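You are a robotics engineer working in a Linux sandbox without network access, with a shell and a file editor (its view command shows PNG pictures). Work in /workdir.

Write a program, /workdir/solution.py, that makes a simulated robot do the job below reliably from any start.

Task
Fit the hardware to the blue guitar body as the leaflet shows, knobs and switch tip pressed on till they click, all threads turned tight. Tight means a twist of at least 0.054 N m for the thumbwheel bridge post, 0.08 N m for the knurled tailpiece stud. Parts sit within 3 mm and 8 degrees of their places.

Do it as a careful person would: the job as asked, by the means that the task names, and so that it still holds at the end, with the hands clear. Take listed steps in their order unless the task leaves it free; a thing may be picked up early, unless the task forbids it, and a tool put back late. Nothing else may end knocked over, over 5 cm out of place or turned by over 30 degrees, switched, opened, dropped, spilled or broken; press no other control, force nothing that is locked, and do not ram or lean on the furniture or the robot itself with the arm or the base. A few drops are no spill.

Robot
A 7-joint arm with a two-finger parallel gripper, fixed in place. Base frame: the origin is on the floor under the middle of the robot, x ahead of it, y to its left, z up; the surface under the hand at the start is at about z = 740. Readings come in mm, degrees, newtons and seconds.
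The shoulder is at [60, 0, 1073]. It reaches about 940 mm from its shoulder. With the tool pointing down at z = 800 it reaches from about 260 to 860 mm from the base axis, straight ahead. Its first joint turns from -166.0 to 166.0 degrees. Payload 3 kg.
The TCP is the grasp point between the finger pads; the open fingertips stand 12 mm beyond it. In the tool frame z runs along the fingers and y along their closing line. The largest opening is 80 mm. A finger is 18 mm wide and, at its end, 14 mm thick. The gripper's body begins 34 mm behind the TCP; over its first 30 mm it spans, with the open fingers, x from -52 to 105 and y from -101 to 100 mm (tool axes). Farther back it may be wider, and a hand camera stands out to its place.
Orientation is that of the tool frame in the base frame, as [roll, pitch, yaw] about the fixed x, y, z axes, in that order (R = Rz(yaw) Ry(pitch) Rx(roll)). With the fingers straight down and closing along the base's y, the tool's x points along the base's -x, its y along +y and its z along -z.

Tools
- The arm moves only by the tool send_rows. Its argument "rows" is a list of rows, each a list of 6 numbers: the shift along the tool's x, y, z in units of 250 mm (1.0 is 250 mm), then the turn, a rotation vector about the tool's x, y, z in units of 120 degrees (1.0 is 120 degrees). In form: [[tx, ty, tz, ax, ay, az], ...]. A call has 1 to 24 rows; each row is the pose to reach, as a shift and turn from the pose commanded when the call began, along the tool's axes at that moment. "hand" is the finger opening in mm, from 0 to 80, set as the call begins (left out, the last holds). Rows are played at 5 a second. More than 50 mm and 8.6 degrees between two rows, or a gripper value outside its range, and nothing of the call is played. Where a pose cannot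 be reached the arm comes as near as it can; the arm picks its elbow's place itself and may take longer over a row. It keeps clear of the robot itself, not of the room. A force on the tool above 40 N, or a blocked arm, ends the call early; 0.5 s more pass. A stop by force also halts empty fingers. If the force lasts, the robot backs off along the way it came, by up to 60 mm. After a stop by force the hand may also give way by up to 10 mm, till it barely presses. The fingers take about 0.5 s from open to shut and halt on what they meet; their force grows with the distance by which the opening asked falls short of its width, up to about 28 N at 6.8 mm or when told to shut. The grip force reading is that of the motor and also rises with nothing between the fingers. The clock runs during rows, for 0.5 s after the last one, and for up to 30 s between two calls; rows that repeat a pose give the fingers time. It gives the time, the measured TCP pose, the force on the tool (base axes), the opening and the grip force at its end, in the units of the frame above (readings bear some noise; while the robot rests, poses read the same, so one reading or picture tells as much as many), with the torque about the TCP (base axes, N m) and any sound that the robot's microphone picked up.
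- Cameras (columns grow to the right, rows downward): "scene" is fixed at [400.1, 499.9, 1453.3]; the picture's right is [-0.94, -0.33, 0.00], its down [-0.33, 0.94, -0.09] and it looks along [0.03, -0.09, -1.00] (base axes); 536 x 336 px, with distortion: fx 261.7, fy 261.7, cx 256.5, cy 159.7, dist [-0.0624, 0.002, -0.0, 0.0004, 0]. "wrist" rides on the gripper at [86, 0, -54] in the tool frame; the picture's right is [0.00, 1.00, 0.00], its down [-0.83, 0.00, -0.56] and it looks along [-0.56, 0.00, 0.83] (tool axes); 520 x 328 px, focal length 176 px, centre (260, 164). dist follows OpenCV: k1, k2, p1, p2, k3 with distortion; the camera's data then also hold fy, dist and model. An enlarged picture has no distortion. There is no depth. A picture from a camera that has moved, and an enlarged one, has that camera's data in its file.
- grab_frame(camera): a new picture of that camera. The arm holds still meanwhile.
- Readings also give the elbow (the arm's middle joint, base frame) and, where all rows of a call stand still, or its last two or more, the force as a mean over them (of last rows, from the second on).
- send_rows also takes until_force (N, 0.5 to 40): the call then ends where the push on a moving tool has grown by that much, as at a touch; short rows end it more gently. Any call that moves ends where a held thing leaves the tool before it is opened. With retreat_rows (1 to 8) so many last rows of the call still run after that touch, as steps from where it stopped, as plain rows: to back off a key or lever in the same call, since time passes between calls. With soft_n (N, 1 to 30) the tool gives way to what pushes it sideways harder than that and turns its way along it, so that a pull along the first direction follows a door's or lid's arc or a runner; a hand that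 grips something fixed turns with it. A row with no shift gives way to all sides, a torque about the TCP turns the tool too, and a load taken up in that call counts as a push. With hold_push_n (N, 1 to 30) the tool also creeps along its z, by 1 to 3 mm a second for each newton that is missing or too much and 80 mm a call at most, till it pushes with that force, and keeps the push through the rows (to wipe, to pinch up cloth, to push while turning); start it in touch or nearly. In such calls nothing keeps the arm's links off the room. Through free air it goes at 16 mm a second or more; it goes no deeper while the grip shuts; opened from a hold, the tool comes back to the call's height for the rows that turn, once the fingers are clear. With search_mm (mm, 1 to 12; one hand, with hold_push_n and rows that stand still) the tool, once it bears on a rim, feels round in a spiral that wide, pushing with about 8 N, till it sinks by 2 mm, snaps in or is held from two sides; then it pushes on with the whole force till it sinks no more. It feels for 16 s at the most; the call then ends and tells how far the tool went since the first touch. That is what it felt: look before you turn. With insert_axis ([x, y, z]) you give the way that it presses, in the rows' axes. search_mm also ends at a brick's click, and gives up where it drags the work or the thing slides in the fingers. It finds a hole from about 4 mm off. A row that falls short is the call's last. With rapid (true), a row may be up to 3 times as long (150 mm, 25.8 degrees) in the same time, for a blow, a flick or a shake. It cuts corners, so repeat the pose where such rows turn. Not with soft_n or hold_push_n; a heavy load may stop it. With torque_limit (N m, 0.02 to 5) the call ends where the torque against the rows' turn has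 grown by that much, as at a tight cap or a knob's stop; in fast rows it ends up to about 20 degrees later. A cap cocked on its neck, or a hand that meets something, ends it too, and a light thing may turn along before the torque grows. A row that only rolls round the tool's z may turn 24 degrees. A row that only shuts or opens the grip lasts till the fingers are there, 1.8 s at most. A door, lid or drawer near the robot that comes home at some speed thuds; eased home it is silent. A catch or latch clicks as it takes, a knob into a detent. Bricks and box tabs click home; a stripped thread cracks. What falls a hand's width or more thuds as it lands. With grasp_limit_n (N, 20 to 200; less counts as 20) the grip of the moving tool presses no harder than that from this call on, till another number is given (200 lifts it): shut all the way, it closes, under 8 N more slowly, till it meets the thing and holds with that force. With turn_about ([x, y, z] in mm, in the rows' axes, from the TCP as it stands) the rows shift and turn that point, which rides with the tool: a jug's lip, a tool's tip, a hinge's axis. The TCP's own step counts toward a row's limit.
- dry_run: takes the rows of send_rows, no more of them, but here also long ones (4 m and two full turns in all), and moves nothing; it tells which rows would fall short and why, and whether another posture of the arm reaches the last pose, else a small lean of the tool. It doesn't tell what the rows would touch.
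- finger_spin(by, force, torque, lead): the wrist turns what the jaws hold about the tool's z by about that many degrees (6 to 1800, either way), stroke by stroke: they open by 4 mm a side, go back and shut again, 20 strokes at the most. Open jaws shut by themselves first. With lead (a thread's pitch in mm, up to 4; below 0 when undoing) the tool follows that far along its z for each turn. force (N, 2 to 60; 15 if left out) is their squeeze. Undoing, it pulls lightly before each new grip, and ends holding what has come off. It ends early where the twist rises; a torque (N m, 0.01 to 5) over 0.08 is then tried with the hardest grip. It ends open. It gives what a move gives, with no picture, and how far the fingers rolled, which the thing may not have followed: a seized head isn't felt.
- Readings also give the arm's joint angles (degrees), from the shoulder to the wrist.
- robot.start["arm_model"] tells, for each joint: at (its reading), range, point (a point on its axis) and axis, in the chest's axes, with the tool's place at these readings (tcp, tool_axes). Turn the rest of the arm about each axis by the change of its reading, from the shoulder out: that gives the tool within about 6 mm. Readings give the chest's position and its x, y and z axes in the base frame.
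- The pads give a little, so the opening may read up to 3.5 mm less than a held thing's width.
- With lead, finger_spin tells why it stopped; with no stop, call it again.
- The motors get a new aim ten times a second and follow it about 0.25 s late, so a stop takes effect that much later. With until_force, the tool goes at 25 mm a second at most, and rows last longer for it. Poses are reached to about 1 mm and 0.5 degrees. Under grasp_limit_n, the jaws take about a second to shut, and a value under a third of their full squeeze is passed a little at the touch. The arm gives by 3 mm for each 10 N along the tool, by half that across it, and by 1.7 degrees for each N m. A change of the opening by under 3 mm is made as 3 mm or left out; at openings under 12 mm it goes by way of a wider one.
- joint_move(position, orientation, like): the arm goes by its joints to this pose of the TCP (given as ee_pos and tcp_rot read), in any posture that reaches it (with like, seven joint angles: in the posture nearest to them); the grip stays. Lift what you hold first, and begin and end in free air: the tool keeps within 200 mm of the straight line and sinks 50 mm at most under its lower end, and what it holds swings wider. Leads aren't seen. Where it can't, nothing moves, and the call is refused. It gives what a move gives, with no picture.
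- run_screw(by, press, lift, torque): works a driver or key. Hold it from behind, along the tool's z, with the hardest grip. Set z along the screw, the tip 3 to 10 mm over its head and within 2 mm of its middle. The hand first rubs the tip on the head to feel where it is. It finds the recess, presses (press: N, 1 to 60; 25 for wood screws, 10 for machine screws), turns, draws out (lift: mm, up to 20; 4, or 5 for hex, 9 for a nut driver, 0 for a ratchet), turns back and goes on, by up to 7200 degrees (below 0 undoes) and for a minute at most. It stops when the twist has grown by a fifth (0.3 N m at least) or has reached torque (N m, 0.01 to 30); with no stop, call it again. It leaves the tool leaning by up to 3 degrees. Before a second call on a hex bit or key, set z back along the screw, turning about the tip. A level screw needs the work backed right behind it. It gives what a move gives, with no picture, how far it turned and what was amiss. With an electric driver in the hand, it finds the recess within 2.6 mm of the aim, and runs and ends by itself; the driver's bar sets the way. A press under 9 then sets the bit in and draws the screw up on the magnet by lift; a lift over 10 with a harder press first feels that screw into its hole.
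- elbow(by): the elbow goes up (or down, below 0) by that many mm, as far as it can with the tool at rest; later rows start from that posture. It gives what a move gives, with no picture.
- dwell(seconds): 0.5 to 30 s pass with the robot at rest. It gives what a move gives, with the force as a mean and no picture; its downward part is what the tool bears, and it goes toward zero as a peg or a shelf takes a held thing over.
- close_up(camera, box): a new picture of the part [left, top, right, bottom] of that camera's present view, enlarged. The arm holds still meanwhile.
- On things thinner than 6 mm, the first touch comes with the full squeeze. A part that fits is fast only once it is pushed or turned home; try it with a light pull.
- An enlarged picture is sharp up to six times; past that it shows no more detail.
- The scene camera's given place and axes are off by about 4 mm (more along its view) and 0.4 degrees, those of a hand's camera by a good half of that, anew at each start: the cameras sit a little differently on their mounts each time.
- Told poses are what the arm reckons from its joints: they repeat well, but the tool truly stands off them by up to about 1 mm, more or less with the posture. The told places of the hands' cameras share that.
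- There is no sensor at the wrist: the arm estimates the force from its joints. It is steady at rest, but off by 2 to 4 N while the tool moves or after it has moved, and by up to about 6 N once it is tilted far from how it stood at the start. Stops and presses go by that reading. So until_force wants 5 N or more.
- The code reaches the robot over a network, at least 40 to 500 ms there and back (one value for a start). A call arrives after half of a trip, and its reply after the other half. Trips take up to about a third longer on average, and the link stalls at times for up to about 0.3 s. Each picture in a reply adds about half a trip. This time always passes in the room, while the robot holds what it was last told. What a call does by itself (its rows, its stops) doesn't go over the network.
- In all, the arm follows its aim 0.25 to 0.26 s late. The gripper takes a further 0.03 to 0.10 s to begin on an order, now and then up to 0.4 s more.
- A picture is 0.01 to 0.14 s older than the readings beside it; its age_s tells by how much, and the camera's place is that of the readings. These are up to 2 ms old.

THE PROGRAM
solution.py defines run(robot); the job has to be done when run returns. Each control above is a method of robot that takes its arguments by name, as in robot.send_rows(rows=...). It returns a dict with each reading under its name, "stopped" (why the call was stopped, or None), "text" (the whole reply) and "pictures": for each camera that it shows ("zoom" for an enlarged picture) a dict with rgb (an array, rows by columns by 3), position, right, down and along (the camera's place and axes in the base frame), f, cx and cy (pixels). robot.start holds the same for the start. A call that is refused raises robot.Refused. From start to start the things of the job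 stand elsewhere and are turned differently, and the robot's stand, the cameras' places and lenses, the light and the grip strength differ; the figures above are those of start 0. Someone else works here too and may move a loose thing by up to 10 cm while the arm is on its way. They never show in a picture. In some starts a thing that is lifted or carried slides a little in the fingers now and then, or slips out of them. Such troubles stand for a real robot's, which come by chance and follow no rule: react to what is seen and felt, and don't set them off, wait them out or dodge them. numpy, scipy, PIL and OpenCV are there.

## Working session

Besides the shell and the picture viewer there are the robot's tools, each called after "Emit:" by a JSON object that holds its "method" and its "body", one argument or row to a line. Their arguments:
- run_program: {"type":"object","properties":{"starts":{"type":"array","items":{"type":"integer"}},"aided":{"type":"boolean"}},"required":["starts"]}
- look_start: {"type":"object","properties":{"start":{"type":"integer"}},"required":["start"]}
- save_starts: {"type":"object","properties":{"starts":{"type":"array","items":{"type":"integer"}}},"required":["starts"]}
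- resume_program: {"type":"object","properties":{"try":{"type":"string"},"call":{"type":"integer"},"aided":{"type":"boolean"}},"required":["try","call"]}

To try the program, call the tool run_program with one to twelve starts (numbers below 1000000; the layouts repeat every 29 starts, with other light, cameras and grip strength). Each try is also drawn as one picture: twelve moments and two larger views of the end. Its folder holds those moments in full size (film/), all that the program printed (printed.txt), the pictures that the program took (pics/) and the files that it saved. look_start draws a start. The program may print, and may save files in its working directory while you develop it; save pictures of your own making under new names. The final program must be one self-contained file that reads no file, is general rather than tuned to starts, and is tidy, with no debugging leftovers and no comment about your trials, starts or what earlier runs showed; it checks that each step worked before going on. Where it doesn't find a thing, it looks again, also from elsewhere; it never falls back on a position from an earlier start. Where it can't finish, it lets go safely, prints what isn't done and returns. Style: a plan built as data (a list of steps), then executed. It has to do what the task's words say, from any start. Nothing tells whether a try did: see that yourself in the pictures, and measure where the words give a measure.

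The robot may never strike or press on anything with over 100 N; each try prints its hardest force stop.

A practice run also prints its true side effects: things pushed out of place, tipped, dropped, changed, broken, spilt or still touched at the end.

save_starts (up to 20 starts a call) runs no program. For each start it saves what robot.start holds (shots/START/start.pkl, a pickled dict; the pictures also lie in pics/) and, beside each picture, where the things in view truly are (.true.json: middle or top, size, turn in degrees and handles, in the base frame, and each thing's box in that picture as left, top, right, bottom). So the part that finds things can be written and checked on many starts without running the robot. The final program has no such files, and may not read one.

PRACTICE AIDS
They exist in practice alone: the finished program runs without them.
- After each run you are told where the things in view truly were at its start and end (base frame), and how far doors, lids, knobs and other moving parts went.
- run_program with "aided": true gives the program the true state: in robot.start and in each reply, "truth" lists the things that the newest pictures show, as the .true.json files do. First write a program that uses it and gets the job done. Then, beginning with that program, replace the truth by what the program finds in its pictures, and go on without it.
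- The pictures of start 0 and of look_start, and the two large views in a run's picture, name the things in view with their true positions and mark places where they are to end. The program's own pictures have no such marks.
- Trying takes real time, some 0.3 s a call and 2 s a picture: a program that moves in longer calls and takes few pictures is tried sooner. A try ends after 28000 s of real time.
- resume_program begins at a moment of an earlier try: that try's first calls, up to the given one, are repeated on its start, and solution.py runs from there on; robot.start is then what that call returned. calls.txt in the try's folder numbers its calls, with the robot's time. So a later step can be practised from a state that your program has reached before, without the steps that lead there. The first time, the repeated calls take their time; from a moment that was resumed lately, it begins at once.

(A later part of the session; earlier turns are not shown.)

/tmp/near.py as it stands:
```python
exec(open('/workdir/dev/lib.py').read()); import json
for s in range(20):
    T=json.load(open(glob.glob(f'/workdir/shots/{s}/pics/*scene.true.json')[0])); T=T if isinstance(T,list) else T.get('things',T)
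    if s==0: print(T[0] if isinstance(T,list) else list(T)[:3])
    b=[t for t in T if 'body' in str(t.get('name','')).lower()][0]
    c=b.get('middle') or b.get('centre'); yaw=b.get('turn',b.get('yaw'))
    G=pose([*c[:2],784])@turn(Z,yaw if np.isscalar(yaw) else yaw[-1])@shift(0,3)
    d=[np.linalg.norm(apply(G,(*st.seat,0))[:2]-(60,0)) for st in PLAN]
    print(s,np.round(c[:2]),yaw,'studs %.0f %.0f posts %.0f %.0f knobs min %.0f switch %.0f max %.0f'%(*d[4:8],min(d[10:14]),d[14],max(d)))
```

```bash
cd /workdir && cat src/50_arm.py
```

```text
# ---------------------------------------------------------------------------
# The arm and its hand camera.
# ---------------------------------------------------------------------------

class Trouble(Exception):
    """A step did not go as it should."""


class Unreachable(Trouble):
    """The arm cannot get to a pose safely."""


class Dropped(Trouble):
    """A part has left the fingers."""

    def __init__(self, part):
        super().__init__(f"the {part.name} slipped out of the fingers")
        self.part = part


def upright(yaw, pitch=0.0):
    """The tool pointing down with its camera side towards yaw; a positive pitch raises the camera."""
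    return turn(Z, yaw) @ turn(X, 180) @ turn(Y, pitch)


class Kinematics:
    """The arm's joints, from the model that the robot gives."""

    def __init__(self, start):
        model = start["arm_model"]
        chest = pose(start["chest position"], np.transpose(start["chest axes"]))
        self.rest = np.array(model["at"], float)
        self.low, self.high = np.transpose(model["range"])
        self.points, self.axes = apply(chest, model["point"]), unit(np.array(model["axis"]) @ chest[:3, :3].T)
        self.tool = chest @ pose(model["tcp"], Rotation.from_matrix(np.transpose(model["tool_axes"])).as_matrix())

    def forward(self, joints):
        """The tool's pose, and a point and the direction of each joint's axis."""
        turns = Rotation.from_rotvec(self.axes * (joints - self.rest)[:, None], degrees=True).as_matrix()
        chain, points, axes = np.eye(4), np.empty((7, 3)), np.empty((7, 3))
        for k, (point, axis, rotation) in enumerate(zip(self.points, self.axes, turns)):
            points[k], axes[k] = apply(chain, point), chain[:3, :3] @ axis
            chain = chain @ pose(point - rotation @ point, rotation)
        return chain @ self.tool, points, axes

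    def solve(self, target, joints, tidy=0.0, margin=4.0):
        """Joint angles for a tool pose, starting from the given ones; tidy pulls the elbow upright."""
        low, high = self.low + margin, self.high - margin
        joints = np.clip(np.array(joints, float), low, high)
        for step in range(60):
            tool, points, axes = self.forward(joints)
            error = np.r_[target[:3, 3] - tool[:3, 3], 4 * rotation_vector(target @ inverse(tool))]
            settling = tidy and step < 25
            if np.linalg.norm(error) < 0.5 and not settling:
                return joints
            jacobian = np.vstack([np.radians(np.cross(axes, tool[:3, 3] - points)).T, 4 * axes.T])
            room = np.minimum(joints - low, high - joints)
            outward = (joints - (low + high) / 2) * (jacobian.T @ error) > 0
            free = np.where((room < 1e-6) & outward, 1e-3, 1.0)
            solver = (jacobian * free).T @ np.linalg.inv((jacobian * free) @ jacobian.T + 0.05 * np.eye(6))
            change = solver @ error
            if settling:
                wish = np.sign((low + high) / 2 - joints) * 0.5 * np.maximum(22 - room, 0)
                wish[2] -= tidy * joints[2]
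                change += wish - solver @ (jacobian @ wish)
            joints = np.clip(joints + change * min(1.0, 25 / np.abs(change).max()), low, high)
        return None

    def postures(self, target, at_a_pinch=False):
        """Ways to hold the tool at a pose with the elbow up. At a pinch, close to the shoulder, it may swing out."""
        wrist = target[:3, 3] - 207 * target[:3, 2] - self.points[0]
        if np.linalg.norm(wrist) > 820:
            return
        facing = heading(wrist)
        roll = facing - heading((swing(target[:3, 2], -Z) @ target)[:3, 0]) + 180
        steep = angle_between(target[:3, 2], -Z) > 30
        close = at_a_pinch and bool(np.hypot(np.hypot(*wrist[:2]) - 88, wrist[2]) < 240)
        for swivel, twist in [(0, 0)] + steep * [(0, 80), (0, -80)] + close * [(90, -70), (-90, 70)]:
            last = (roll - twist / 2 - self.low[6] + 16) % 360 + self.low[6] - 16
            seed = [facing - swivel, 25 + abs(swivel) / 6, swivel, 105 + abs(swivel) / 2, twist, 50, last]
            joints = self.solve(target, seed, tidy=0 if swivel else 0.5)
            if joints is not None and joints[1] > -45 and (np.abs(joints - seed)[[0, 2]] < (70, 60)).all():
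                yield joints


def finger_section(z):
    """A finger's half width, and how far its inner and outer side lie behind its pad."""
    heights = (-34, -22.5, -5.4, -5.3, 9.9, 12)
    return [np.interp(z, heights, values) for values in
            ((10.7, 10.7, 8.8, 8.8, 8.8, 6.2), (16.2, 16.2, 7, 0, 0, 0), (24.2, 24.2, 14.6, 14.6, 13.4, 13.3))]


@functools.cache
def finger_points(opening):
    """Points all over both fingers, in the tool's frame."""
    heights = [12, 9.9, 6, 2, -2, -5.3, -9, -13, -17, -22.5, -28, -34]
    return np.array([(x, side * (opening / 2 + y), z)
                     for z, half, inner, outer in zip(heights, *finger_section(heights))
                     for x in np.linspace(-half, half, 7) for y in np.linspace(inner, outer, 5) for side in (1, -1)])


def in_fingers_way(points, opening, closed):
    """Whether any of the points (tool frame) lies at the palm, or where the fingers pass as they close."""
    (x, y, _), z = np.abs(points).T, points[:, 2]
    half, inner, outer = finger_section(z)
    swept = (z < 12.7) & (x < half + 0.7) & (y > closed / 2 + inner + 0.6) & (y < opening / 2 + outer + 1)
    return (swept | (z < -30)).any()


def hand_points():
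    """Points over the gripper's body and its camera, in the tool's frame."""
    points = []
    for half, profile in ((101, [(-33, -105), (-33, -34), (33, -34), (33, -105)]),
                          (60, [(-52, -135), (-52, -46), (-33, -46)]),
                          (60, [(33, -38), (88, -46), (105, -56), (105, -105)])):
        for a, b in zip(profile, profile[1:]):
            line = np.linspace(a, b, int(np.hypot(*np.subtract(a, b)) / 10) + 2)
            points += [(x, y, z) for x, z in line for y in np.linspace(-half, half, half // 5 + 1)]
    return np.array(points + [(x, y, z) for x in (-33, 0, 33) for y in (-101, 101) for z in range(-44, -105, -10)])


HAND_POINTS = hand_points()
PALM = Shape([(slab(rectangle(66, 202), -40, -34), None)], spacing=50)
HOP = np.array([50, 25, 25, 35, 30, 25, 130])
Stop = collections.namedtuple("Stop", "tool joints")


class Arm:
    """Moves the tool clear of the bench's things, and takes pictures."""

    def __init__(self, robot):
        self.robot, self.reading = robot, robot.start
        self.lens = View.of(robot.start["pictures"]["wrist"])
        self.mount = inverse(self.tool) @ self.lens.camera
        self.correction = np.eye(4)
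        self.kinematics = Kinematics(robot.start)
        self.held, self.clicked = None, False

    @property
    def joints(self):
        return np.array(self.reading["joint angles"])

    @property
    def tool(self):
        return pose(self.reading["ee_pos"],
                    Rotation.from_euler("xyz", self.reading["tcp_rot"], degrees=True).as_matrix())

    @property
    def width(self):
        return max(self.reading["width"], 0.0)

    @property
    def load(self):
        """The held part where it is now."""
        return self.held.moved(self.tool)

    def call(self, control, **arguments):
        """Runs a control, and notices when the held part is lost in it."""
        before = self.width
        try:
            self.reading = getattr(self.robot, control)(**arguments)
        except self.robot.Refused as refusal:
            raise Unreachable(f"{control} was refused: {refusal}") from None
        self.clicked |= any(sound in str(self.reading.get("heard")) for sound in ("snap", "click"))
        if self.held and (self.width < before - 2.5 or self.width < 0.7):
            lost, self.held = self.load, None
            raise Dropped(lost)
        return self.reading

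    @staticmethod
    def line(start, end, stride=45.0, sweep=8.0):
        """Evenly spaced poses from start (left out) to end."""
        offset, rotation = end[:3, 3] - start[:3, 3], rotation_vector(inverse(start) @ end)
        count = int(max(1, np.ceil(np.linalg.norm(offset) / stride), np.ceil(np.linalg.norm(rotation) / sweep)))
        return [pose(offset * k / count) @ start @ turn(rotation, k / count) for k in range(1, count + 1)]

    def follow(self, poses, **options):
        """Plays the poses as rows, and tells whether that was cut short."""
        for first in range(0, len(poses), 24):
            steps = [inverse(self.tool) @ target for target in poses[first:first + 24]]
            rows = [[*map(float, step[:3, 3] / 250), *map(float, rotation_vector(step) / 120)] for step in steps]
            if self.call("send_rows", rows=rows, **options)["stopped"]:
                return True
        return False

    def slide(self, target, stride=30.0, **options):
        self.follow(self.line(self.tool, target, stride), **options)
        self.expect(target)

    def feel(self, target, stride=2.0, force=6.0):
        """Moves gently towards a pose, and tells whether it touched something. It ends without a push."""
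        way = unit((target - self.tool)[:3, 3])
        touched = self.follow(self.line(self.tool, target, stride), until_force=force)
        short = way @ (target - self.tool)[:3, 3]
        if not touched and short > 1.0:
            self.follow([pose((0.3 - short) * way) @ self.tool])
        return touched

    def roll(self, degrees, opening, pace=8):
        """Sets the fingers, then rolls the tool by pace degrees a row, about the held part's axis or its own."""
        options = {"turn_about": [*map(float, self.held.centre[:2]), 0.0]} if self.held else {}
        for _ in range(3):
            start, angles = self.tool, np.linspace(0, degrees, min(int(abs(degrees) / pace) + 2, 24))
            rows = [[0.0, 0.0, 0.0, 0.0, 0.0, float(angle / 120)] for angle in angles]
            if not self.call("send_rows", rows=rows, hand=float(opening), **options)["stopped"]:
                return
            degrees -= (rotation_vector(inverse(start) @ self.tool)[2] - degrees / 2 + 180) % 360 - 180 + degrees / 2
        raise Trouble(f"the wrist was stopped ({self.reading['stopped']})")

    def off(self, target):
        return np.linalg.norm((self.tool - target)[:3, 3])

    def expect(self, target):
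        error = inverse(target) @ self.tool
        if np.linalg.norm(error[:3, 3]) > 6 or np.linalg.norm(rotation_vector(error)) > 4:
            raise Trouble(f"the arm fell short ({self.reading['stopped']})")

    def grip(self, opening):
        self.call("send_rows", rows=[[0.0] * 6], hand=float(np.clip(opening, 0, 80)))

    def clear(self, relief, joints, room=0.0):
        """Whether the hand, what it holds and the forearm stay over the relief in a posture."""
        tool, pivots, _ = self.kinematics.forward(joints)
        links = np.vstack([np.linspace(tool[:3, 3] - 165 * tool[:3, 2], tool[:3, 3] - 215 * tool[:3, 2], 3),
                           np.linspace(pivots[4], pivots[3], 8)])
        if relief.gap(links, 50) < 60:
            return False
        points = [HAND_POINTS, box(np.zeros(3), 9, self.width / 2 + 14, 12), box(np.zeros(3), 9, self.width / 2, 12)]
        if self.held:
            points.append(apply(self.held.place, self.held.shape.at[::7]))
        return not room or relief.gap(apply(tool, np.vstack(points)), 12) > room

    def posture(self, target, relief, room=0.0, at_a_pinch=False):
        """The nearest safe posture for a tool pose, or None."""
        postures = [joints for joints in self.kinematics.postures(target, at_a_pinch)
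                    if self.clear(relief, joints, room)]
        return min(postures, key=lambda joints: np.abs(joints - self.joints).sum() + 2 * abs(joints[2]), default=None)

    def lifted(self, stop, height):
        """A stop (a tool pose with its posture) raised to a height, if the arm gets that high."""
        tool = shift(z=max(height - stop.tool[2, 3], 0)) @ stop.tool
        joints = self.kinematics.solve(tool, stop.joints, margin=0)
        return stop if joints is None else Stop(tool, joints)

    def leg(self, first, last, stride, height):
        """Stops from one (left out) to another, evenly spaced in the joints, that keep the tool up at a height."""
        count = int((np.abs(last.joints - first.joints) / stride).max()) + 1
        return [self.lifted(Stop(self.kinematics.forward(joints)[0], joints), height)
                for joints in np.linspace(first.joints, last.joints, count + 1)[1:-1]] + [last]

    def route(self, target, joints, relief):
        """The lowest clear way to a pose: its first stop, stops to carry a part through, and stops to swing through."""
        low = min(self.tool[2, 3], target[2, 3]) if self.held else max(self.tool[2, 3], target[2, 3])
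        first, last = Stop(self.tool, self.joints), Stop(target, joints)
        shoulder = self.kinematics.points[0]
        about = heading(target[:3, 3] - shoulder) - heading(self.tool[:3, 3] - shoulder)
        for height in low + np.array([0, 15, 30, 45, 60, 80, 100, 130, 160, 200, 250, 320]):
            first, last = self.lifted(first, height), self.lifted(last, height)
            ways = [([], self.leg(first, last, HOP, height))]
            over = pose(last.tool[:3, 3], (turn(Z, about) @ first.tool)[:3, :3])
            over = Stop(over, self.kinematics.solve(over, first.joints + about * np.eye(7)[0]))
            if self.held and over.joints is not None and np.abs([first.joints, over.joints])[:, (2, 4)].max() < 35:
                ways.insert(0, (self.leg(first, over, HOP / 5, height), self.leg(over, last, HOP, height)))
            for carried, swung in ways:
                if all(self.clear(relief, between, 8 if self.held else 15)
                       for a, b in itertools.pairwise(stop.joints for stop in (first, *carried, *swung))
                       for between in np.linspace(a, b, int(np.abs(b - a).max() / 4) + 2)):
                    return first, carried, swung
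        raise Unreachable("there is no clear way")

    def travel(self, target, joints, relief):
        """Goes up, across and down to a pose. A held part is taken across slowly."""
        first, carried, swung = self.route(target, joints, relief)
        if self.off(first.tool) > 1:
            self.slide(first.tool)
        if carried:
            self.follow([row for a, b in itertools.pairwise([first, *carried])
                         for row in self.line(a.tool, b.tool, 35)])
            self.expect(carried[-1].tool)
        for stop in swung:
            self.swing_to(*stop)
        if swung[-1].tool[2, 3] > target[2, 3] + 0.5:
            self.slide(target)

    def swing_to(self, target, joints):
        """Goes to a pose by the joints or, where the robot will not, in a straight line."""
        angles = Rotation.from_matrix(target[:3, :3]).as_euler("xyz", degrees=True)
        try:
            self.call("joint_move", position=target[:3, 3].tolist(), orientation=angles.tolist(), like=joints.tolist())
        except Unreachable:
            self.follow(self.line(self.tool, target, 30, 5))
        self.expect(target)

    def pixels(self, tool, points):
        self.lens.camera = tool @ self.mount @ self.correction
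        return self.lens.project(np.asarray(points, float))[0]

    def picture(self, points=None):
        """A hand camera picture, enlarged round the given points."""
        self.call("dwell", seconds=0.5)
        screens = [Thing(fingers(round(self.width, 1)), self.tool), Thing(PALM, self.tool)]
        screens += [self.load] if self.held else []
        if points is None:
            return View.of(self.robot.grab_frame(camera="wrist")["pictures"]["wrist"], self.correction, screens)
        pixels = np.clip(self.pixels(self.tool, points), 0, self.lens.size)
        half = np.clip((np.ptp(pixels, axis=0) / self.lens.size).max(), 1 / 6, 0.98) * self.lens.size / 2
        middle = np.clip((pixels.min(0) + pixels.max(0)) / 2, half, self.lens.size - half)
        frame = [int(round(v)) for v in (*(middle - half), *(middle + half))]
        return View.of(self.robot.close_up(camera="wrist", box=frame)["pictures"]["zoom"], self.correction, screens)

    def with_eye(self, eye, attitude):
        """The tool pose of the given attitude that has the camera at an eye point."""
        return pose(eye - apply(attitude, self.mount[:3, 3]), attitude[:3, :3])

    def look_from(self, eye, points, relief):
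        """A picture of the points from an eye point, or from as near to it as the arm gets."""
        inward = unit((self.kinematics.points[0] - eye) * (1, 1, 0))
        for back, up in ((0, 0), (40, 0), (0, 60), (90, 0), (90, 60), (150, 30), (220, 60), (-80, 40)):
            options = []
            for yaw, pitch in itertools.product(range(0, 360, 10), (15, 34, 50)):
                tool = self.with_eye(eye + back * inward + up * Z, upright(yaw, pitch))
                pixels = self.pixels(tool, points)
                beyond = max(-pixels.min(), (pixels - self.lens.size * (1, 0.66)).max(), 0)
                frame = (np.ptp(pixels, axis=0) / self.lens.size).max() * self.lens.size
                spread = np.sqrt(frame.prod() / cv2.contourArea(cv2.convexHull(np.float32(pixels))))
                effort = np.linalg.norm(rotation_vector(inverse(self.tool) @ tool))
                options.append((beyond / 100 + spread + effort / 600, tool))
            options.sort(key=lambda option: option[0])
            for _, tool in options[:24]:
                joints = self.posture(tool, relief, 15)
                if joints is not None:
                    self.travel(tool, joints, relief)
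                    return self.picture(points)
        raise Unreachable("the camera cannot get there")
```

```bash
cd /workdir && cat src/30_vision.py; cat dev/lib.py dev/devrun.py dev/exp5.py dev/build.sh dev/final.sh
```

```text
# ---------------------------------------------------------------------------
# Pictures, and fitting shapes to their edges.
# ---------------------------------------------------------------------------

class View:
    """A picture with its camera, and the things that the hand puts in the line of sight."""

    def __init__(self, rgb, camera, focal, middle, screens=()):
        self.rgb, self.camera, self.focal, self.middle, self.screens = rgb, camera, focal, middle, list(screens)
        self.smooth = cv2.GaussianBlur(rgb.astype(np.float32), (0, 0), 0.8)
        self.size = np.array(rgb.shape[1::-1])

    @classmethod
    def of(cls, picture, correction=np.eye(4), screens=()):
        rgb, focal, middle = picture["rgb"], picture["f"], np.array([picture["cx"], picture["cy"]]) - 0.5
        if picture.get("dist") is not None:
            lens, ideal = (np.array([[focal, 0, middle[0]], [0, f, middle[1]], [0, 0, 1]])
                           for f in (picture["fy"], focal))
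            rgb = cv2.undistort(rgb, lens, np.asarray(picture["dist"], float), None, ideal)
        axes = Rotation.from_matrix(np.c_[picture["right"], picture["down"], picture["along"]]).as_matrix()
        return cls(rgb, pose(picture["position"], axes) @ correction, focal, middle, screens)

    def levelled(self, points, scale):
        """The view turned to look straight down on some points at scale pixels per mm, and which pixels it fills."""
        camera = pose(self.eye, np.diag([1.0, -1, -1]))
        local = apply(inverse(camera), points)
        focal = scale * local[:, 2].mean()
        pixels = focal * local[:, :2] / np.maximum(local[:, 2:], local[:, 2].mean() / 2)
        middle, size = -pixels.min(0), np.ptp(pixels, axis=0).astype(int) + 2
        rays = np.dstack([(np.indices(size).T - middle) / focal, np.ones(size[::-1])]) * (1, -1, -1)
        source = self.project(self.eye + 100 * rays)[0]
        finer = self.focal / self.project(points.mean(0))[1] / scale
        rgb = cv2.GaussianBlur(self.rgb, (0, 0), float(np.clip(0.4 * finer, 0.3, 4)))
        rgb = cv2.remap(rgb, source.astype(np.float32), None, cv2.INTER_LINEAR, borderMode=cv2.BORDER_REPLICATE)
        return View(rgb, camera, focal, middle, self.screens), self.inside(source, 0)

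    @property
    def eye(self):
        return self.camera[:3, 3]

    def project(self, points):
        local = (points - self.eye) @ self.camera[:3, :3]
        depth = np.maximum(local[..., 2], 1.0)
        return self.middle + self.focal * local[..., :2] / depth[..., None], depth

    def rays(self, pixels):
        flat = (np.asarray(pixels, float) - self.middle) / self.focal
        return np.concatenate([flat, np.ones_like(flat[..., :1])], -1) @ self.camera[:3, :3].T

    def on_level(self, pixels, z):
        rays = self.rays(pixels)
        return self.eye + rays * ((z - self.eye[2]) / np.minimum(rays[..., 2:], -1e-3))

    def inside(self, pixels, margin=2):
        return ((pixels > margin) & (pixels < self.size - 1 - margin)).all(-1)

    def unscreened(self, points, screens=()):
        clear = np.ones(len(points), bool)
        for thing in [*self.screens, *screens]:
            clear &= ~thing.hides(points, self.eye)
        return clear

    def outline(self, shape, place, screens=()):
        """The shape's visible edge samples: indices, pixels, normals and pixels per mm."""
        chosen = shape.visible_edges(apply(inverse(place), self.eye))
        points = apply(place, shape.at[chosen])
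        pixels, depth = self.project(points)
        along = self.project(points + 0.1 * shape.tangent[chosen] @ place[:3, :3].T)[0] - pixels
        scale = self.focal / depth
        keep = self.inside(pixels) & (np.linalg.norm(along, axis=1) > 0.02 * scale)
        keep[keep] = self.unscreened(points[keep], screens)
        return chosen[keep], pixels[keep], unit(along[keep]) @ [[0, 1], [-1, 0]], scale[keep]

    def contrast(self, pixels, normals, reach):
        """How strongly the colour steps across each sample, at every pixel within reach."""
        steps = np.arange(-reach - 1, reach + 2)[:, None]
        line = pixels[:, None] + steps * normals[:, None]
        side = (normals @ [[0, 1], [-1, 0]])[:, None]
        left, centre, right = (
            cv2.remap(self.smooth, (line + k * side).astype(np.float32), None, cv2.INTER_LINEAR,
                      borderMode=cv2.BORDER_REPLICATE) for k in (-1.5, 0, 1.5))
        colour = (left + centre + right) / 3
        across = np.linalg.norm(colour[:, 2:] - colour[:, :-2], axis=2) / 2
        lengthwise = np.linalg.norm(right - left, axis=2)[:, 1:-1] / 3
        return np.maximum(across - lengthwise, 0) / (colour.mean((1, 2))[:, None] + 40)

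    def match(self, shape, place, reach, screens=()):
        """Pairs the shape's edge samples with picture edges up to reach mm away."""
        chosen, pixels, normals, scale = self.outline(shape, place, screens)
        if not len(chosen):
            return chosen, pixels, normals, scale, np.zeros(0)
        span = int(np.clip(np.ceil(reach * np.median(scale)), 2, 40)) + 1
        contrast = self.contrast(pixels, normals, span)
        before, middle, after = contrast[:, :-2], contrast[:, 1:-1], contrast[:, 2:]
        offsets = np.arange(1 - span, span)
        strength = middle ** 2 / (middle ** 2 + EDGE_CONTRAST ** 2) * ((middle >= before) & (middle >= after))
        best = (strength * np.sqrt(middle) * np.exp(-1.5 * (offsets / span) ** 2)).argmax(1)
        pick = np.arange(len(best)), best
        bend = np.maximum(2 * middle[pick] - before[pick] - after[pick], 1e-9)
        found = offsets[best] + np.clip((after[pick] - before[pick]) / (2 * bend), -0.5, 0.5)
        return chosen, pixels + found[:, None] * normals, normals, scale, strength[pick] * shape.length[chosen]

    def residuals(self, thing, match, reach):
        """For the matched samples of a thing: their places, errors, gradients and weights."""
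        chosen, found, normals, scale, weight = match
        points = apply(thing.place, thing.shape.at[chosen])
        error, gradient = self.misfit(points, found, normals, scale)
        return points, error, gradient, weight / (1 + (error / np.maximum(0.5 * reach, 0.7 / scale)) ** 2) ** 2

    def misfit(self, points, found, normals, scale):
        """Distances (mm) from projected points to their matched edges, and gradients by the points."""
        pixels, depth = self.project(points)
        slope = np.c_[normals, -(normals * (pixels - self.middle)).sum(1) / self.focal]
        gradient = slope @ self.camera[:3, :3].T * (self.focal / depth / scale)[:, None]
        return ((pixels - found) * normals).sum(1) / scale, gradient


EDGE_CONTRAST = 0.04
REACHES = (2.0, 1.5, 1.0, 0.7, 0.5, 0.4)


def nudge(place, step, pivot):
    """Shifts a pose by step[:3] and turns it by the rotation vector step[3:] about a pivot."""
    return pose(pivot + step[:3]) @ turn(step[3:]) @ pose(-pivot) @ place


def fit(shape, place, views, reaches=REACHES, give=(30, 30, 30, 30, 30, 30), screens=()):
    """Moves a shape onto its edges in the views; give is how freely it shifts and turns (base axes)."""
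    start, stiffness = place, np.diag(0.2 / np.square(give))
    for reach in reaches:
        matches = [(view, view.match(shape, place, reach, screens)) for view in views]
        for _ in range(3):
            pivot = apply(place, shape.centre)
            moved = np.r_[pivot - apply(start, shape.centre), rotation_vector(place @ inverse(start))]
            normal, pull = stiffness.copy(), stiffness @ moved
            for view, match in matches:
                points, error, gradient, weight = view.residuals(Thing(shape, place), match, reach)
                rows = np.c_[gradient, np.radians(np.cross(points - pivot, gradient))]
                normal += rows.T @ (rows * weight[:, None])
                pull += rows.T @ (weight * error)
            place = nudge(place, -np.linalg.solve(normal, pull), pivot)
    return place


def fit_camera(sights, unknown):
    """The change of a camera's place that best fits pairs of a view and a thing in it. One thing moves as well."""
    stiffness = np.diag(0.2 / np.square((3, 3, 5, 0.3, 0.3, 0.3, 9, 9, 9, 0.01, 0.01, 3)))
    change, moved = np.eye(4), np.zeros(12)
    for reach in (2.5, *REACHES):
        matches = [(view, thing, view.match(thing.shape, thing.place, reach)) for view, thing in sights]
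        for _ in range(3):
            normal, pull = stiffness.copy(), stiffness @ moved
            for view, thing, match in matches:
                points, error, gradient, weight = view.residuals(thing, match, reach)
                by_eye, by_thing = (np.radians(np.cross(points - pivot, gradient))
                                    for pivot in (view.eye, thing.centre))
                axes, free = view.camera[:3, :3], thing is unknown
                rows = np.c_[-gradient @ axes, -by_eye @ axes, free * gradient, free * by_thing]
                normal += rows.T @ (rows * weight[:, None])
                pull += rows.T @ (weight * error)
            step = -np.linalg.solve(normal, pull)
            moved, motion = moved + step, pose(step[:3]) @ turn(step[3:6])
            change, unknown.place = change @ motion, nudge(unknown.place, step[6:], unknown.centre)
            for view, _ in sights:
                view.camera = view.camera @ motion
    return change


def edge_support(shape, place, views, screens=(), slack=0.3):
    """The length of the shape's visible edges that the views bear out, and their whole length."""
    borne = whole = 0.0
    for view in views:
        chosen, found, normals, scale, weight = view.match(shape, place, slack, screens)
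        error = view.misfit(apply(place, shape.at[chosen]), found, normals, scale)[0]
        borne += (weight * np.exp(-0.5 * (error / np.maximum(slack, 0.8 / scale)) ** 2)).sum()
        whole += shape.length[chosen].sum()
    return borne, whole


class EdgeMap:
    """A view's edges by direction, widened so that roughly placed shapes can be scored on them."""

    DIRECTIONS = 8

    def __init__(self, view, near, grain):
        self.view = view
        scale = view.focal / view.project(near)[1]
        size = np.round(view.size * min(1.0, 3.0 / grain / scale)).astype(int)
        image = cv2.resize(view.rgb.astype(np.float32), size, interpolation=cv2.INTER_AREA)
        image = cv2.GaussianBlur(image, (0, 0), 0.8)
        dx, dy = (cv2.Sobel(image, cv2.CV_32F, *order, scale=1 / 8) for order in ((1, 0), (0, 1)))
        xx, xy, yy = (dx * dx).sum(2), (dx * dy).sum(2), (dy * dy).sum(2)
        brightness = cv2.blur(image.mean(2), (5, 5)) + 40
        self.size = np.round(view.size * min(1.0, 1.5 / grain / scale)).astype(int)
        layers = []
        for angle in np.arange(self.DIRECTIONS) * np.pi / self.DIRECTIONS:
            c, s = np.float32(np.cos(angle)), np.float32(np.sin(angle))
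            across = np.maximum(c * c * xx + 2 * c * s * xy + s * s * yy, 0)
            contrast = np.maximum(np.sqrt(across) - 1.5 * np.sqrt(np.maximum(xx + yy - across, 0)), 0) / brightness
            layer = contrast ** 2 / (contrast ** 2 + EDGE_CONTRAST ** 2) * (across / (xx + yy + 1e-6))
            layer = cv2.resize(cv2.dilate(layer, np.ones((3, 3))), self.size, interpolation=cv2.INTER_AREA)
            layers.append(cv2.GaussianBlur(layer, (0, 0), 0.6) - 0.3)
        self.layers = self.padded = np.array(layers)
        self.pad = 0

    def cells(self, pixels):
        return (pixels + 0.5) * self.size / self.view.size - 0.5

    def scores(self, shape, place, offsets):
        """The shape's score at each offset from a place."""
        chosen, pixels, normals, _ = self.view.outline(shape, place)
        angles = np.arctan2(normals[:, 1], normals[:, 0])
        layers = np.round(angles * self.DIRECTIONS / np.pi).astype(int) % self.DIRECTIONS
        weights = shape.length[chosen]
        centre = apply(place, shape.centre)
        moves = self.cells(self.view.project(centre + offsets)[0]) - self.cells(self.view.project(centre)[0])
        low, high = np.floor(moves.min(0)).astype(int), np.ceil(moves.max(0)).astype(int) + 1
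        pad = int(max(np.abs(low).max(), np.abs(high).max())) + 1
        if self.pad < pad:
            self.pad, self.padded = pad, np.pad(self.layers, ((0, 0), (pad, pad), (pad, pad)))
        windows = np.lib.stride_tricks.sliding_window_view(self.padded, (high - low)[::-1], (1, 2))
        column, row = (np.round(self.cells(pixels)).astype(int) + low + self.pad).T
        total = np.tensordot(weights.astype(np.float32), windows[layers, row, column], 1)
        return ndimage.map_coordinates(total, (moves - low).T[::-1], order=1, mode="nearest")


def search(shape, places, edge_maps, offsets):
    """The best of the places, at its best offset."""
    scores = np.array([sum(edges.scores(shape, place, offsets) for edges in edge_maps) for place in places])
    which, offset = np.unravel_index(scores.argmax(), scores.shape)
    return pose(offsets[offset]) @ places[which]
import sys, glob, pickle, time
def note(*a): pass
sys.path.insert(0,'/workdir/dev')
from pio import *
for _f in sorted(glob.glob('/workdir/src/*.py')):
    exec(compile(open(_f).read(),_f,'exec'))
def draw(view, items, zoom=1, color=(255,0,0)):
    im=cv2.resize(view.rgb,None,fx=zoom,fy=zoom,interpolation=cv2.INTER_CUBIC) if zoom!=1 else view.rgb.copy()
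    for shape,place in items:
        c,px,n,s=view.outline(shape,place)
        for p in px:
            q=np.round((p+.5)*zoom-.5).astype(int); cv2.circle(im,tuple(int(v) for v in q),1 if zoom>1 else 0,color,-1)
    return im
def ortho(view, frame, xr, yr, res):
    xs=np.arange(xr[0],xr[1],1/res); ys=np.arange(yr[1],yr[0],-1/res)
    G=np.dstack([*np.meshgrid(xs,ys),np.zeros((len(ys),len(xs)))])
    px,_=view.project(apply(frame,G))
    return cv2.remap(view.rgb,px.astype(np.float32),None,cv2.INTER_CUBIC), view.inside(px)
def loadlog(d):
    D=pickle.load(open(glob.glob(f'/workdir/runs/{d}*/log.pkl')[0],'rb'))
    for t,q,r in D['pics']: q['rgb']=cv2.imdecode(q.pop('jpg'),1)
    return D
RUN={s:('013' if s in(0,6) else '014')+'_start%d/'%s for s in (0,1,2,3,5,6,8,9,10,13,15,16,18,19)}
def loadrun(s):
    D=pickle.load(open(f'/workdir/runs/{RUN[s]}log.pkl','rb')); D['views']=[]
    for t,q,r in D['pics']:
        q['rgb']=cv2.imdecode(q.pop('jpg'),1); T=pose(r['ee_pos'],Rotation.from_euler('xyz',r['tcp_rot'],degrees=True).as_matrix())
        D['views'].append((t,View.of(q,D['corr'],[Thing(fingers(round(max(r['width'],0),1)),T),Thing(PALM,T)])))
    b=[t for t in D['things'] if t['name']=='BODY'][0]; D['B']=pose([*b['centre'][:2],784])@turn(Z,b['yaw'])@shift(0,3)
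    D['get']=lambda *k:[v for t,v in D['views'] if isinstance(t,str) and t in k]
    P=[(t[1],v) for t,v in D['views'] if not isinstance(t,str)]; D['parts']=[(P[i][0],[P[i][1],P[i+1][1]]) for i in range(0,len(P),2)]
    return D
KN={'hbC':'cream humbucker','hbB':'black humbucker','ring':'ring','tail':'tailpiece','bridge':'bridge','wash':'washer','kG':'gold knob','kB':'black knob','stud':'stud','post':'post','tip':'tip'}
def loadbench(s,D):
    F=pickle.load(open('/workdir/dev/furn.pkl','rb'))[s]; b=Bench(); b.palette=Palette(D['get']('over')[0]); b.mat=Thing(mat(*F[1]),F[0]); b.guitar=F[2]
    b.others=[Thing(LEAFLET if k<0 else BOARDS[k],P,n) for P,n,k in F[3]]
    return b
def truths(D):
    return [t for t,_ in D['parts']]
def cmp(part,T):
    c=[(np.linalg.norm(part.centre-t['centre']),t) for t in T if KN[t['name']]==part.name]
    if not c: return 999,None
    return min(c,key=lambda x:x[0])
def tryof(d):
    D=pickle.load(open(f'/workdir/runs/{d}/log.pkl','rb')); return D
def benchof(S):
    b=Bench(); b.mat=Thing(mat(*S['mat'][1]),S['mat'][0]); b.guitar=S['guitar']; b.others=[Thing(LEAFLET if k<0 else BOARDS[k],P,n) for n,P,k in S['others']]
    b.loose=[Thing(KINDS[n].shape,P,n) for n,P in S['loose']]; b.fitted=[Thing(KINDS[n].shape,P,n) for n,P in S['fitted']]; return b
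def viewof(D,k):
    "k counts from 1 as in the notes"
    n,q,r,S=D['pics'][k-1]; q=dict(q); q['rgb']=cv2.imdecode(q.pop('jpg'),1)[...,::-1].copy(); T=pose(r['ee_pos'],Rotation.from_euler('xyz',r['tcp_rot'],degrees=True).as_matrix())
    sc=[Thing(fingers(round(max(r['width'],0),1)),T),Thing(PALM,T)]
    if S and S['held']: sc.append(Thing(KINDS[S['held'][0]].shape,T@S['held'][1],S['held'][0]))
    v=View.of(q,S['corr'] if S else np.eye(4),sc); v.tool=T; v.state=S; return v
def paletteof(D):
    return Palette(viewof(D,1))
class FakeRobot:
    def __init__(s,start): s.start=start
def armat(run,call=None,D=None):
    "an Arm standing as after that call of the run"
    import re
    st=pickle.load(open('/workdir/shots/0/start.pkl','rb')); D=D or tryof(run); st={**D['start'],'pictures':st['pictures']}; arm=Arm(FakeRobot(st))
    if call:
        l=open(f'/workdir/runs/{run}/mycalls.txt').read().split('\n')[call-1]; m=re.search(r"\} (\[[^]]*\]) (\[[^]]*\]) F\S+ \S+ \S+ w(\S+) q(\[[^]]*\])",l)
        arm.reading={**st,'ee_pos':eval(m[1]),'tcp_rot':eval(m[2]),'width':float(m[3]),'joint angles':eval(m[4]),'t':float(l.split()[1][1:])}
    return arm


# ---- dev only ----
import resource, pickle, time, traceback
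_S={}
def _fmt(a):
    if isinstance(a,(tuple,list)): return '('+' '.join(map(_fmt,a))+')'
    if isinstance(a,np.ndarray): return '['+' '.join('%g'%v for v in a.ravel())+']'
    return '%g'%a if isinstance(a,(float,np.floating)) else str(a)
def note(*a):
    s=_S.get('spy')
    if s: s.f.write('#%d p%d t%.0f '%(s.n,len(s.pics),s.last['t'])+' '.join(map(_fmt,a))+'\n'); s.f.flush()
_print=print
def print(*a): note('PRINT',*a); _print(*a)
class Spy:
    def __init__(s,robot):
        s._r=robot; s.start=robot.start; s.Refused=robot.Refused; s.pics=[]; s.last=robot.start; s.n=0; s.f=open('notes.txt','w'); s.c=open('mycalls.txt','w'); s.states=[]; s.cpu=time.process_time()
    def __getattr__(s,k):
        f=getattr(s._r,k)
        def g(**a):
            cpu=time.process_time()-s.cpu
            try: r=f(**a)
            except s.Refused as e: note('REFUSED',k,str(e)[:60],[round(v) for v in s.last['joint angles']],np.round(a.get('like',[]))); raise
            s.n+=1; s.cpu=time.process_time()
            if 'ee_pos' in r: s.last=r
            q=s.last; b={x:(len(y) if x=='rows' else y) for x,y in a.items() if x not in('position','orientation','like','box','camera')}
            s.c.write(f"#{s.n} t{q['t']:.1f} cpu{cpu:.1f} {k} {b} {q['ee_pos']} {q['tcp_rot']} F{q['contact_force']} w{q['width']} q{[round(v) for v in q['joint angles']]} {r.get('heard') or ''} {(r.get('stopped') or '')[:110]}\n"); s.c.flush()
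            if r.get('heard'): note('heard',r['heard'])
            for p in r.get('pictures',{}).values():
                q=dict(p); q['jpg']=cv2.imencode('.jpg',q.pop('rgb')[...,::-1],[1,97])[1]
                s.pics.append((s.n,q,{k:s.last[k] for k in('ee_pos','tcp_rot','width','joint angles')},_state()))
            return r
        return g
def _state():
    F=_S.get('F')
    if not F or F.bench.mat is None: return None
    b=F.bench; th=lambda L:[(t.name,t.place.copy()) for t in L]
    return dict(mat=(b.mat.place,np.ptp(b.mat.shape.corners,axis=0)[:2]),guitar=b.guitar,others=[(t.name,t.place.copy(),BOARDS.index(t.shape) if t.name=='board' else -1) for t in b.others],loose=th(b.loose),fitted=th(b.fitted),held=F.arm.held and (F.arm.held.name,F.arm.held.place),corr=F.arm.correction,done=[PLAN.index(k) for k in F.done])
_init,_carry,_run=Fitter.__init__,Fitter.carry_out,run
def _init2(self,robot): _init(self,robot); _S['F']=self
def _carry2(self,step):
    note('STEP',PLAN.index(step),step.part,'rss',resource.getrusage(0).ru_maxrss//1024); _S['spy'].states.append((_S['spy'].n,PLAN.index(step),_state()))
    try: _carry(self,step)
    except Exception as e: note('at' if isinstance(e,Trouble) else 'CRASH '+traceback.format_exc()[-600:],' < '.join(f'{f.name}' for f in traceback.extract_tb(e.__traceback__)[::-1][:5])); raise
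Fitter.__init__,Fitter.carry_out=_init2,_carry2
def run(robot):
    s=_S['spy']=Spy(robot)
    try: _run(s)
    except Exception: note('CRASH',traceback.format_exc()); _print(traceback.format_exc()[-500:])
    finally:
        note('END cpu',round(time.process_time()),'rss',resource.getrusage(0).ru_maxrss//1024); pickle.dump(dict(pics=s.pics,states=s.states,start={a:b for a,b in s.start.items() if a!='pictures'}),open('log.pkl','wb'))


import os
def _run(robot):
    S=int(os.getcwd().split('start')[-1].split('/')[0]) if 'start' in os.getcwd() else None
    note('cwd',os.getcwd())
    F=Fitter(robot); F.eyes.get_bearings(); arm,b=F.arm,F.bench
    note('missing',[k.name for k in KINDS.values() if b.missing(k)>0])
    odd=[p for p in b.loose if p.name in('bridge','tailpiece') and tilt_of(p.place)>25]
    for p in odd:
        F.eyes.inspect(p); note('odd',p.name,p.centre.round(1),p.place[:3,:3].round(2))
    arm.picture()
cd /workdir; cat src/*.py dev/devrun.py $1 > solution.py; python -c "import solution" && python -m pyflakes solution.py 2>/dev/null; wc -l solution.py
cd /workdir; cat src/*.py | grep -v '^\s*note(' > solution.py; python -c "import solution" && wc -l solution.py; awk 'length>120{print NR": "$0}' solution.py; grep -n 'note(\|note ' solution.py
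```

```bash
cd /workdir && cat dev/near.py dev/see.py; cat /tmp/d1.py; echo ----; cat /tmp/d2.py; echo; for s in 21 23 24 26; do grep -h odd runs/021_start$s/notes.txt; done; ls runs | tail -20
```

```text
# near.py RUN x y z [n] [from] : the pictures of a run that show a point largest -> /tmp/o.png
import sys,json,glob,numpy as np,cv2
def near(run,P,n=4,first=0,last=9999,half=75):
    out=[]
    for f in sorted(glob.glob(f'/workdir/runs/{run}/pics/*_zoom.json')):
        k=int(f.split('/')[-1].split('_')[0]); c=json.load(open(f))
        if not first<=k<=last: continue
        L=(np.array(P)-c['position'])@np.c_[c['right'],c['down'],c['along']]
        if L[2]<20: continue
        px=np.array([c['cx'],c['cy']])+c['f']*L[:2]/L[2]
        if (px>30).all() and (px<(490,300)).all(): out.append((c['f']/L[2],k,f,px))
    return out
if __name__=='__main__':
    rows=[]
    for a in sys.argv[1:]:
        run,x,y,z,*r=a.split(':'); o=near(run,list(map(float,(x,y,z))),4,*map(int,r)); o=sorted(o,key=lambda t:(t[0]<2,t[1]))[:3]
        ims=[]
        for sc,k,f,px in o:
            im=cv2.imread(f[:-4]+'png'); im=cv2.resize(im,(520,328)); cv2.circle(im,tuple(int(v) for v in px),3,(255,0,255),1); cv2.putText(im,f'{run} {k}',(4,14),0,.5,(0,255,255),1); ims.append(im)
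        while len(ims)<3: ims.append(np.zeros((328,520,3),np.uint8))
        rows.append(np.hstack(ims))
    cv2.imwrite('/tmp/o.png',np.vstack(rows))
# see.py RUN k k ...   (k+ : draw with the state of the next picture; k- raw)
exec(open('/workdir/dev/lib.py').read())
ims=[]
for a in sys.argv[1:]:
    if '_' in a: D=tryof(a); name=a; continue
    k=int(a.rstrip('+-')); v=viewof(D,k); S=D['pics'][min(k-1+a.count('+'),len(D['pics'])-1)][3]; im=v.rgb.copy()
    if S and not a.endswith('-'):
        b=benchof(S); sc=v.screens; T=b.things()[1:]
        for t in T:
            c,px,n,s=v.outline(t.shape,t.place,[u for u in T if u is not t and u.shape is not GUITAR_BODY])
            for p in px: cv2.circle(im,tuple(int(x) for x in np.round(p)),0,(255,0,0),-1)
        if len(sc)>2:
            v.screens=sc[:1]
            for p in v.outline(sc[2].shape,sc[2].place)[1]: cv2.circle(im,tuple(int(x) for x in np.round(p)),0,(0,255,0),-1)
    cv2.putText(im,f'{name[-8:]} {a}',(5,18),0,.55,(255,255,0),2); ims.append(im)
save('/tmp/o.png',tile(ims,3))
exec(open('/workdir/dev/t_plan.py').read().split("if __name__")[0])
run='021_start23'; D=tryof(run); b=benchof(D['pics'][-1][3]); arm=armat(run,94,D)
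p=[p for p in b.loose if p.name=='tailpiece'][0]; step=PLAN[9]
seats=np.array([b.guitar@shift(*step.seat,step.home)])
g=Planner(arm,b,[p]).grasp(p,seats); print('23',g.cost,g.opening,g.tool[2,:3].round(2),g.tool[:3,3].round(1),(inverse(p.place)@g.tool).round(2)[:3],g.grounded,g.parking)
run='021_start21'; D=tryof(run); b=benchof(D['pics'][-1][3]); arm=armat(run,74,D)
b.loose=[p for p in b.loose if p.name in('washer','tip')]; p=[p for p in b.loose if p.name=='washer'][0]; p.place=pose((644,-283,740)); step=PLAN[14]
P=Planner(arm,b,[p]); print(apply(inverse(b.guitar),p.centre).round())
k=KINDS['washer']; h=k.holds[0]; n=0
for cost,hold,ang,tilt in P.candidates(k,p.place,True):
    if tilt is None and ang[2]==0:
        tool=p.place@gripped(hold,*ang); g=P.closing(p,hold,*ang,0)
        if ang[1] in(0,15,30) and ang[0]%30==0: print(np.round(ang),'hand %.1f'%P.relief.gap(apply(tool,HAND_POINTS),5),'fing %.1f'%P.relief.gap(apply(tool,finger_points(39)),1),g and (round(g.cost,1),g.opening))
----
exec(open('/workdir/dev/lib.py').read())
run='021_start20'; D=tryof(run); S=D['pics'][-1][3]; b=benchof(S); b.palette=paletteof(D); P=np.array([324,430,748.])
print('guitar frame',apply(inverse(b.guitar),P).round(),'mat frame',apply(inverse(b.mat.place),P).round(), b.mat.shape.corners.max(0))
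V=[(k,viewof(D,k)) for k in range(1,len(D['pics'])+1)]
V=[(k,v) for k,v in V if v.inside(v.project(P)[0],10) and k>10]
ims=[]
rel=b.relief()
for k,v in V:
    px,d=v.project(P); sc=v.focal/d; h=int(45*sc); im=cv2.resize(cv2.getRectSubPix(v.rgb,(2*h,2*h),tuple(map(float,px))),(200,200),interpolation=cv2.INTER_CUBIC)
    cv2.putText(im,f'{k} {apply(inverse(b.mat.place),v.eye).round()[:2]}',(2,12),0,.4,(255,255,0),1); ims.append(im)
    s=b.locate(KINDS['stud'],[v],P,(8,8,10)); print(k,'in sight',rel.in_sight(P[None],v.eye),s and np.round([s.area,s.edges,s.merit],2))
cv2.imwrite('/tmp/o.png',np.hstack(ims[:8])[...,::-1])

#94 p24 t143 odd tailpiece [683.5 316.1 749.7] [-0.18 0.97 0.12 -0.81 -0.22 0.55 0.56 0 0.83]
#95 p24 t161 odd bridge [435.1 639.1 748] [0.03 0.57 0.82 -0.02 0.82 -0.57 -1 0 0.04]
#87 p24 t150 odd tailpiece [358.1 776.5 748.8] [0 -0.6 0.8 -0.01 0.8 0.6 -1 -0.01 -0.01]
018_start14
018_start17
018_start18
018_start4
018_start7
018_start9
019_start20
019_start21
019_start22
019_start23
019_start24
019_start25
019_start26
019_start27
021_start20
021_start21
021_start23
021_start24
021_start26
021_start27
```

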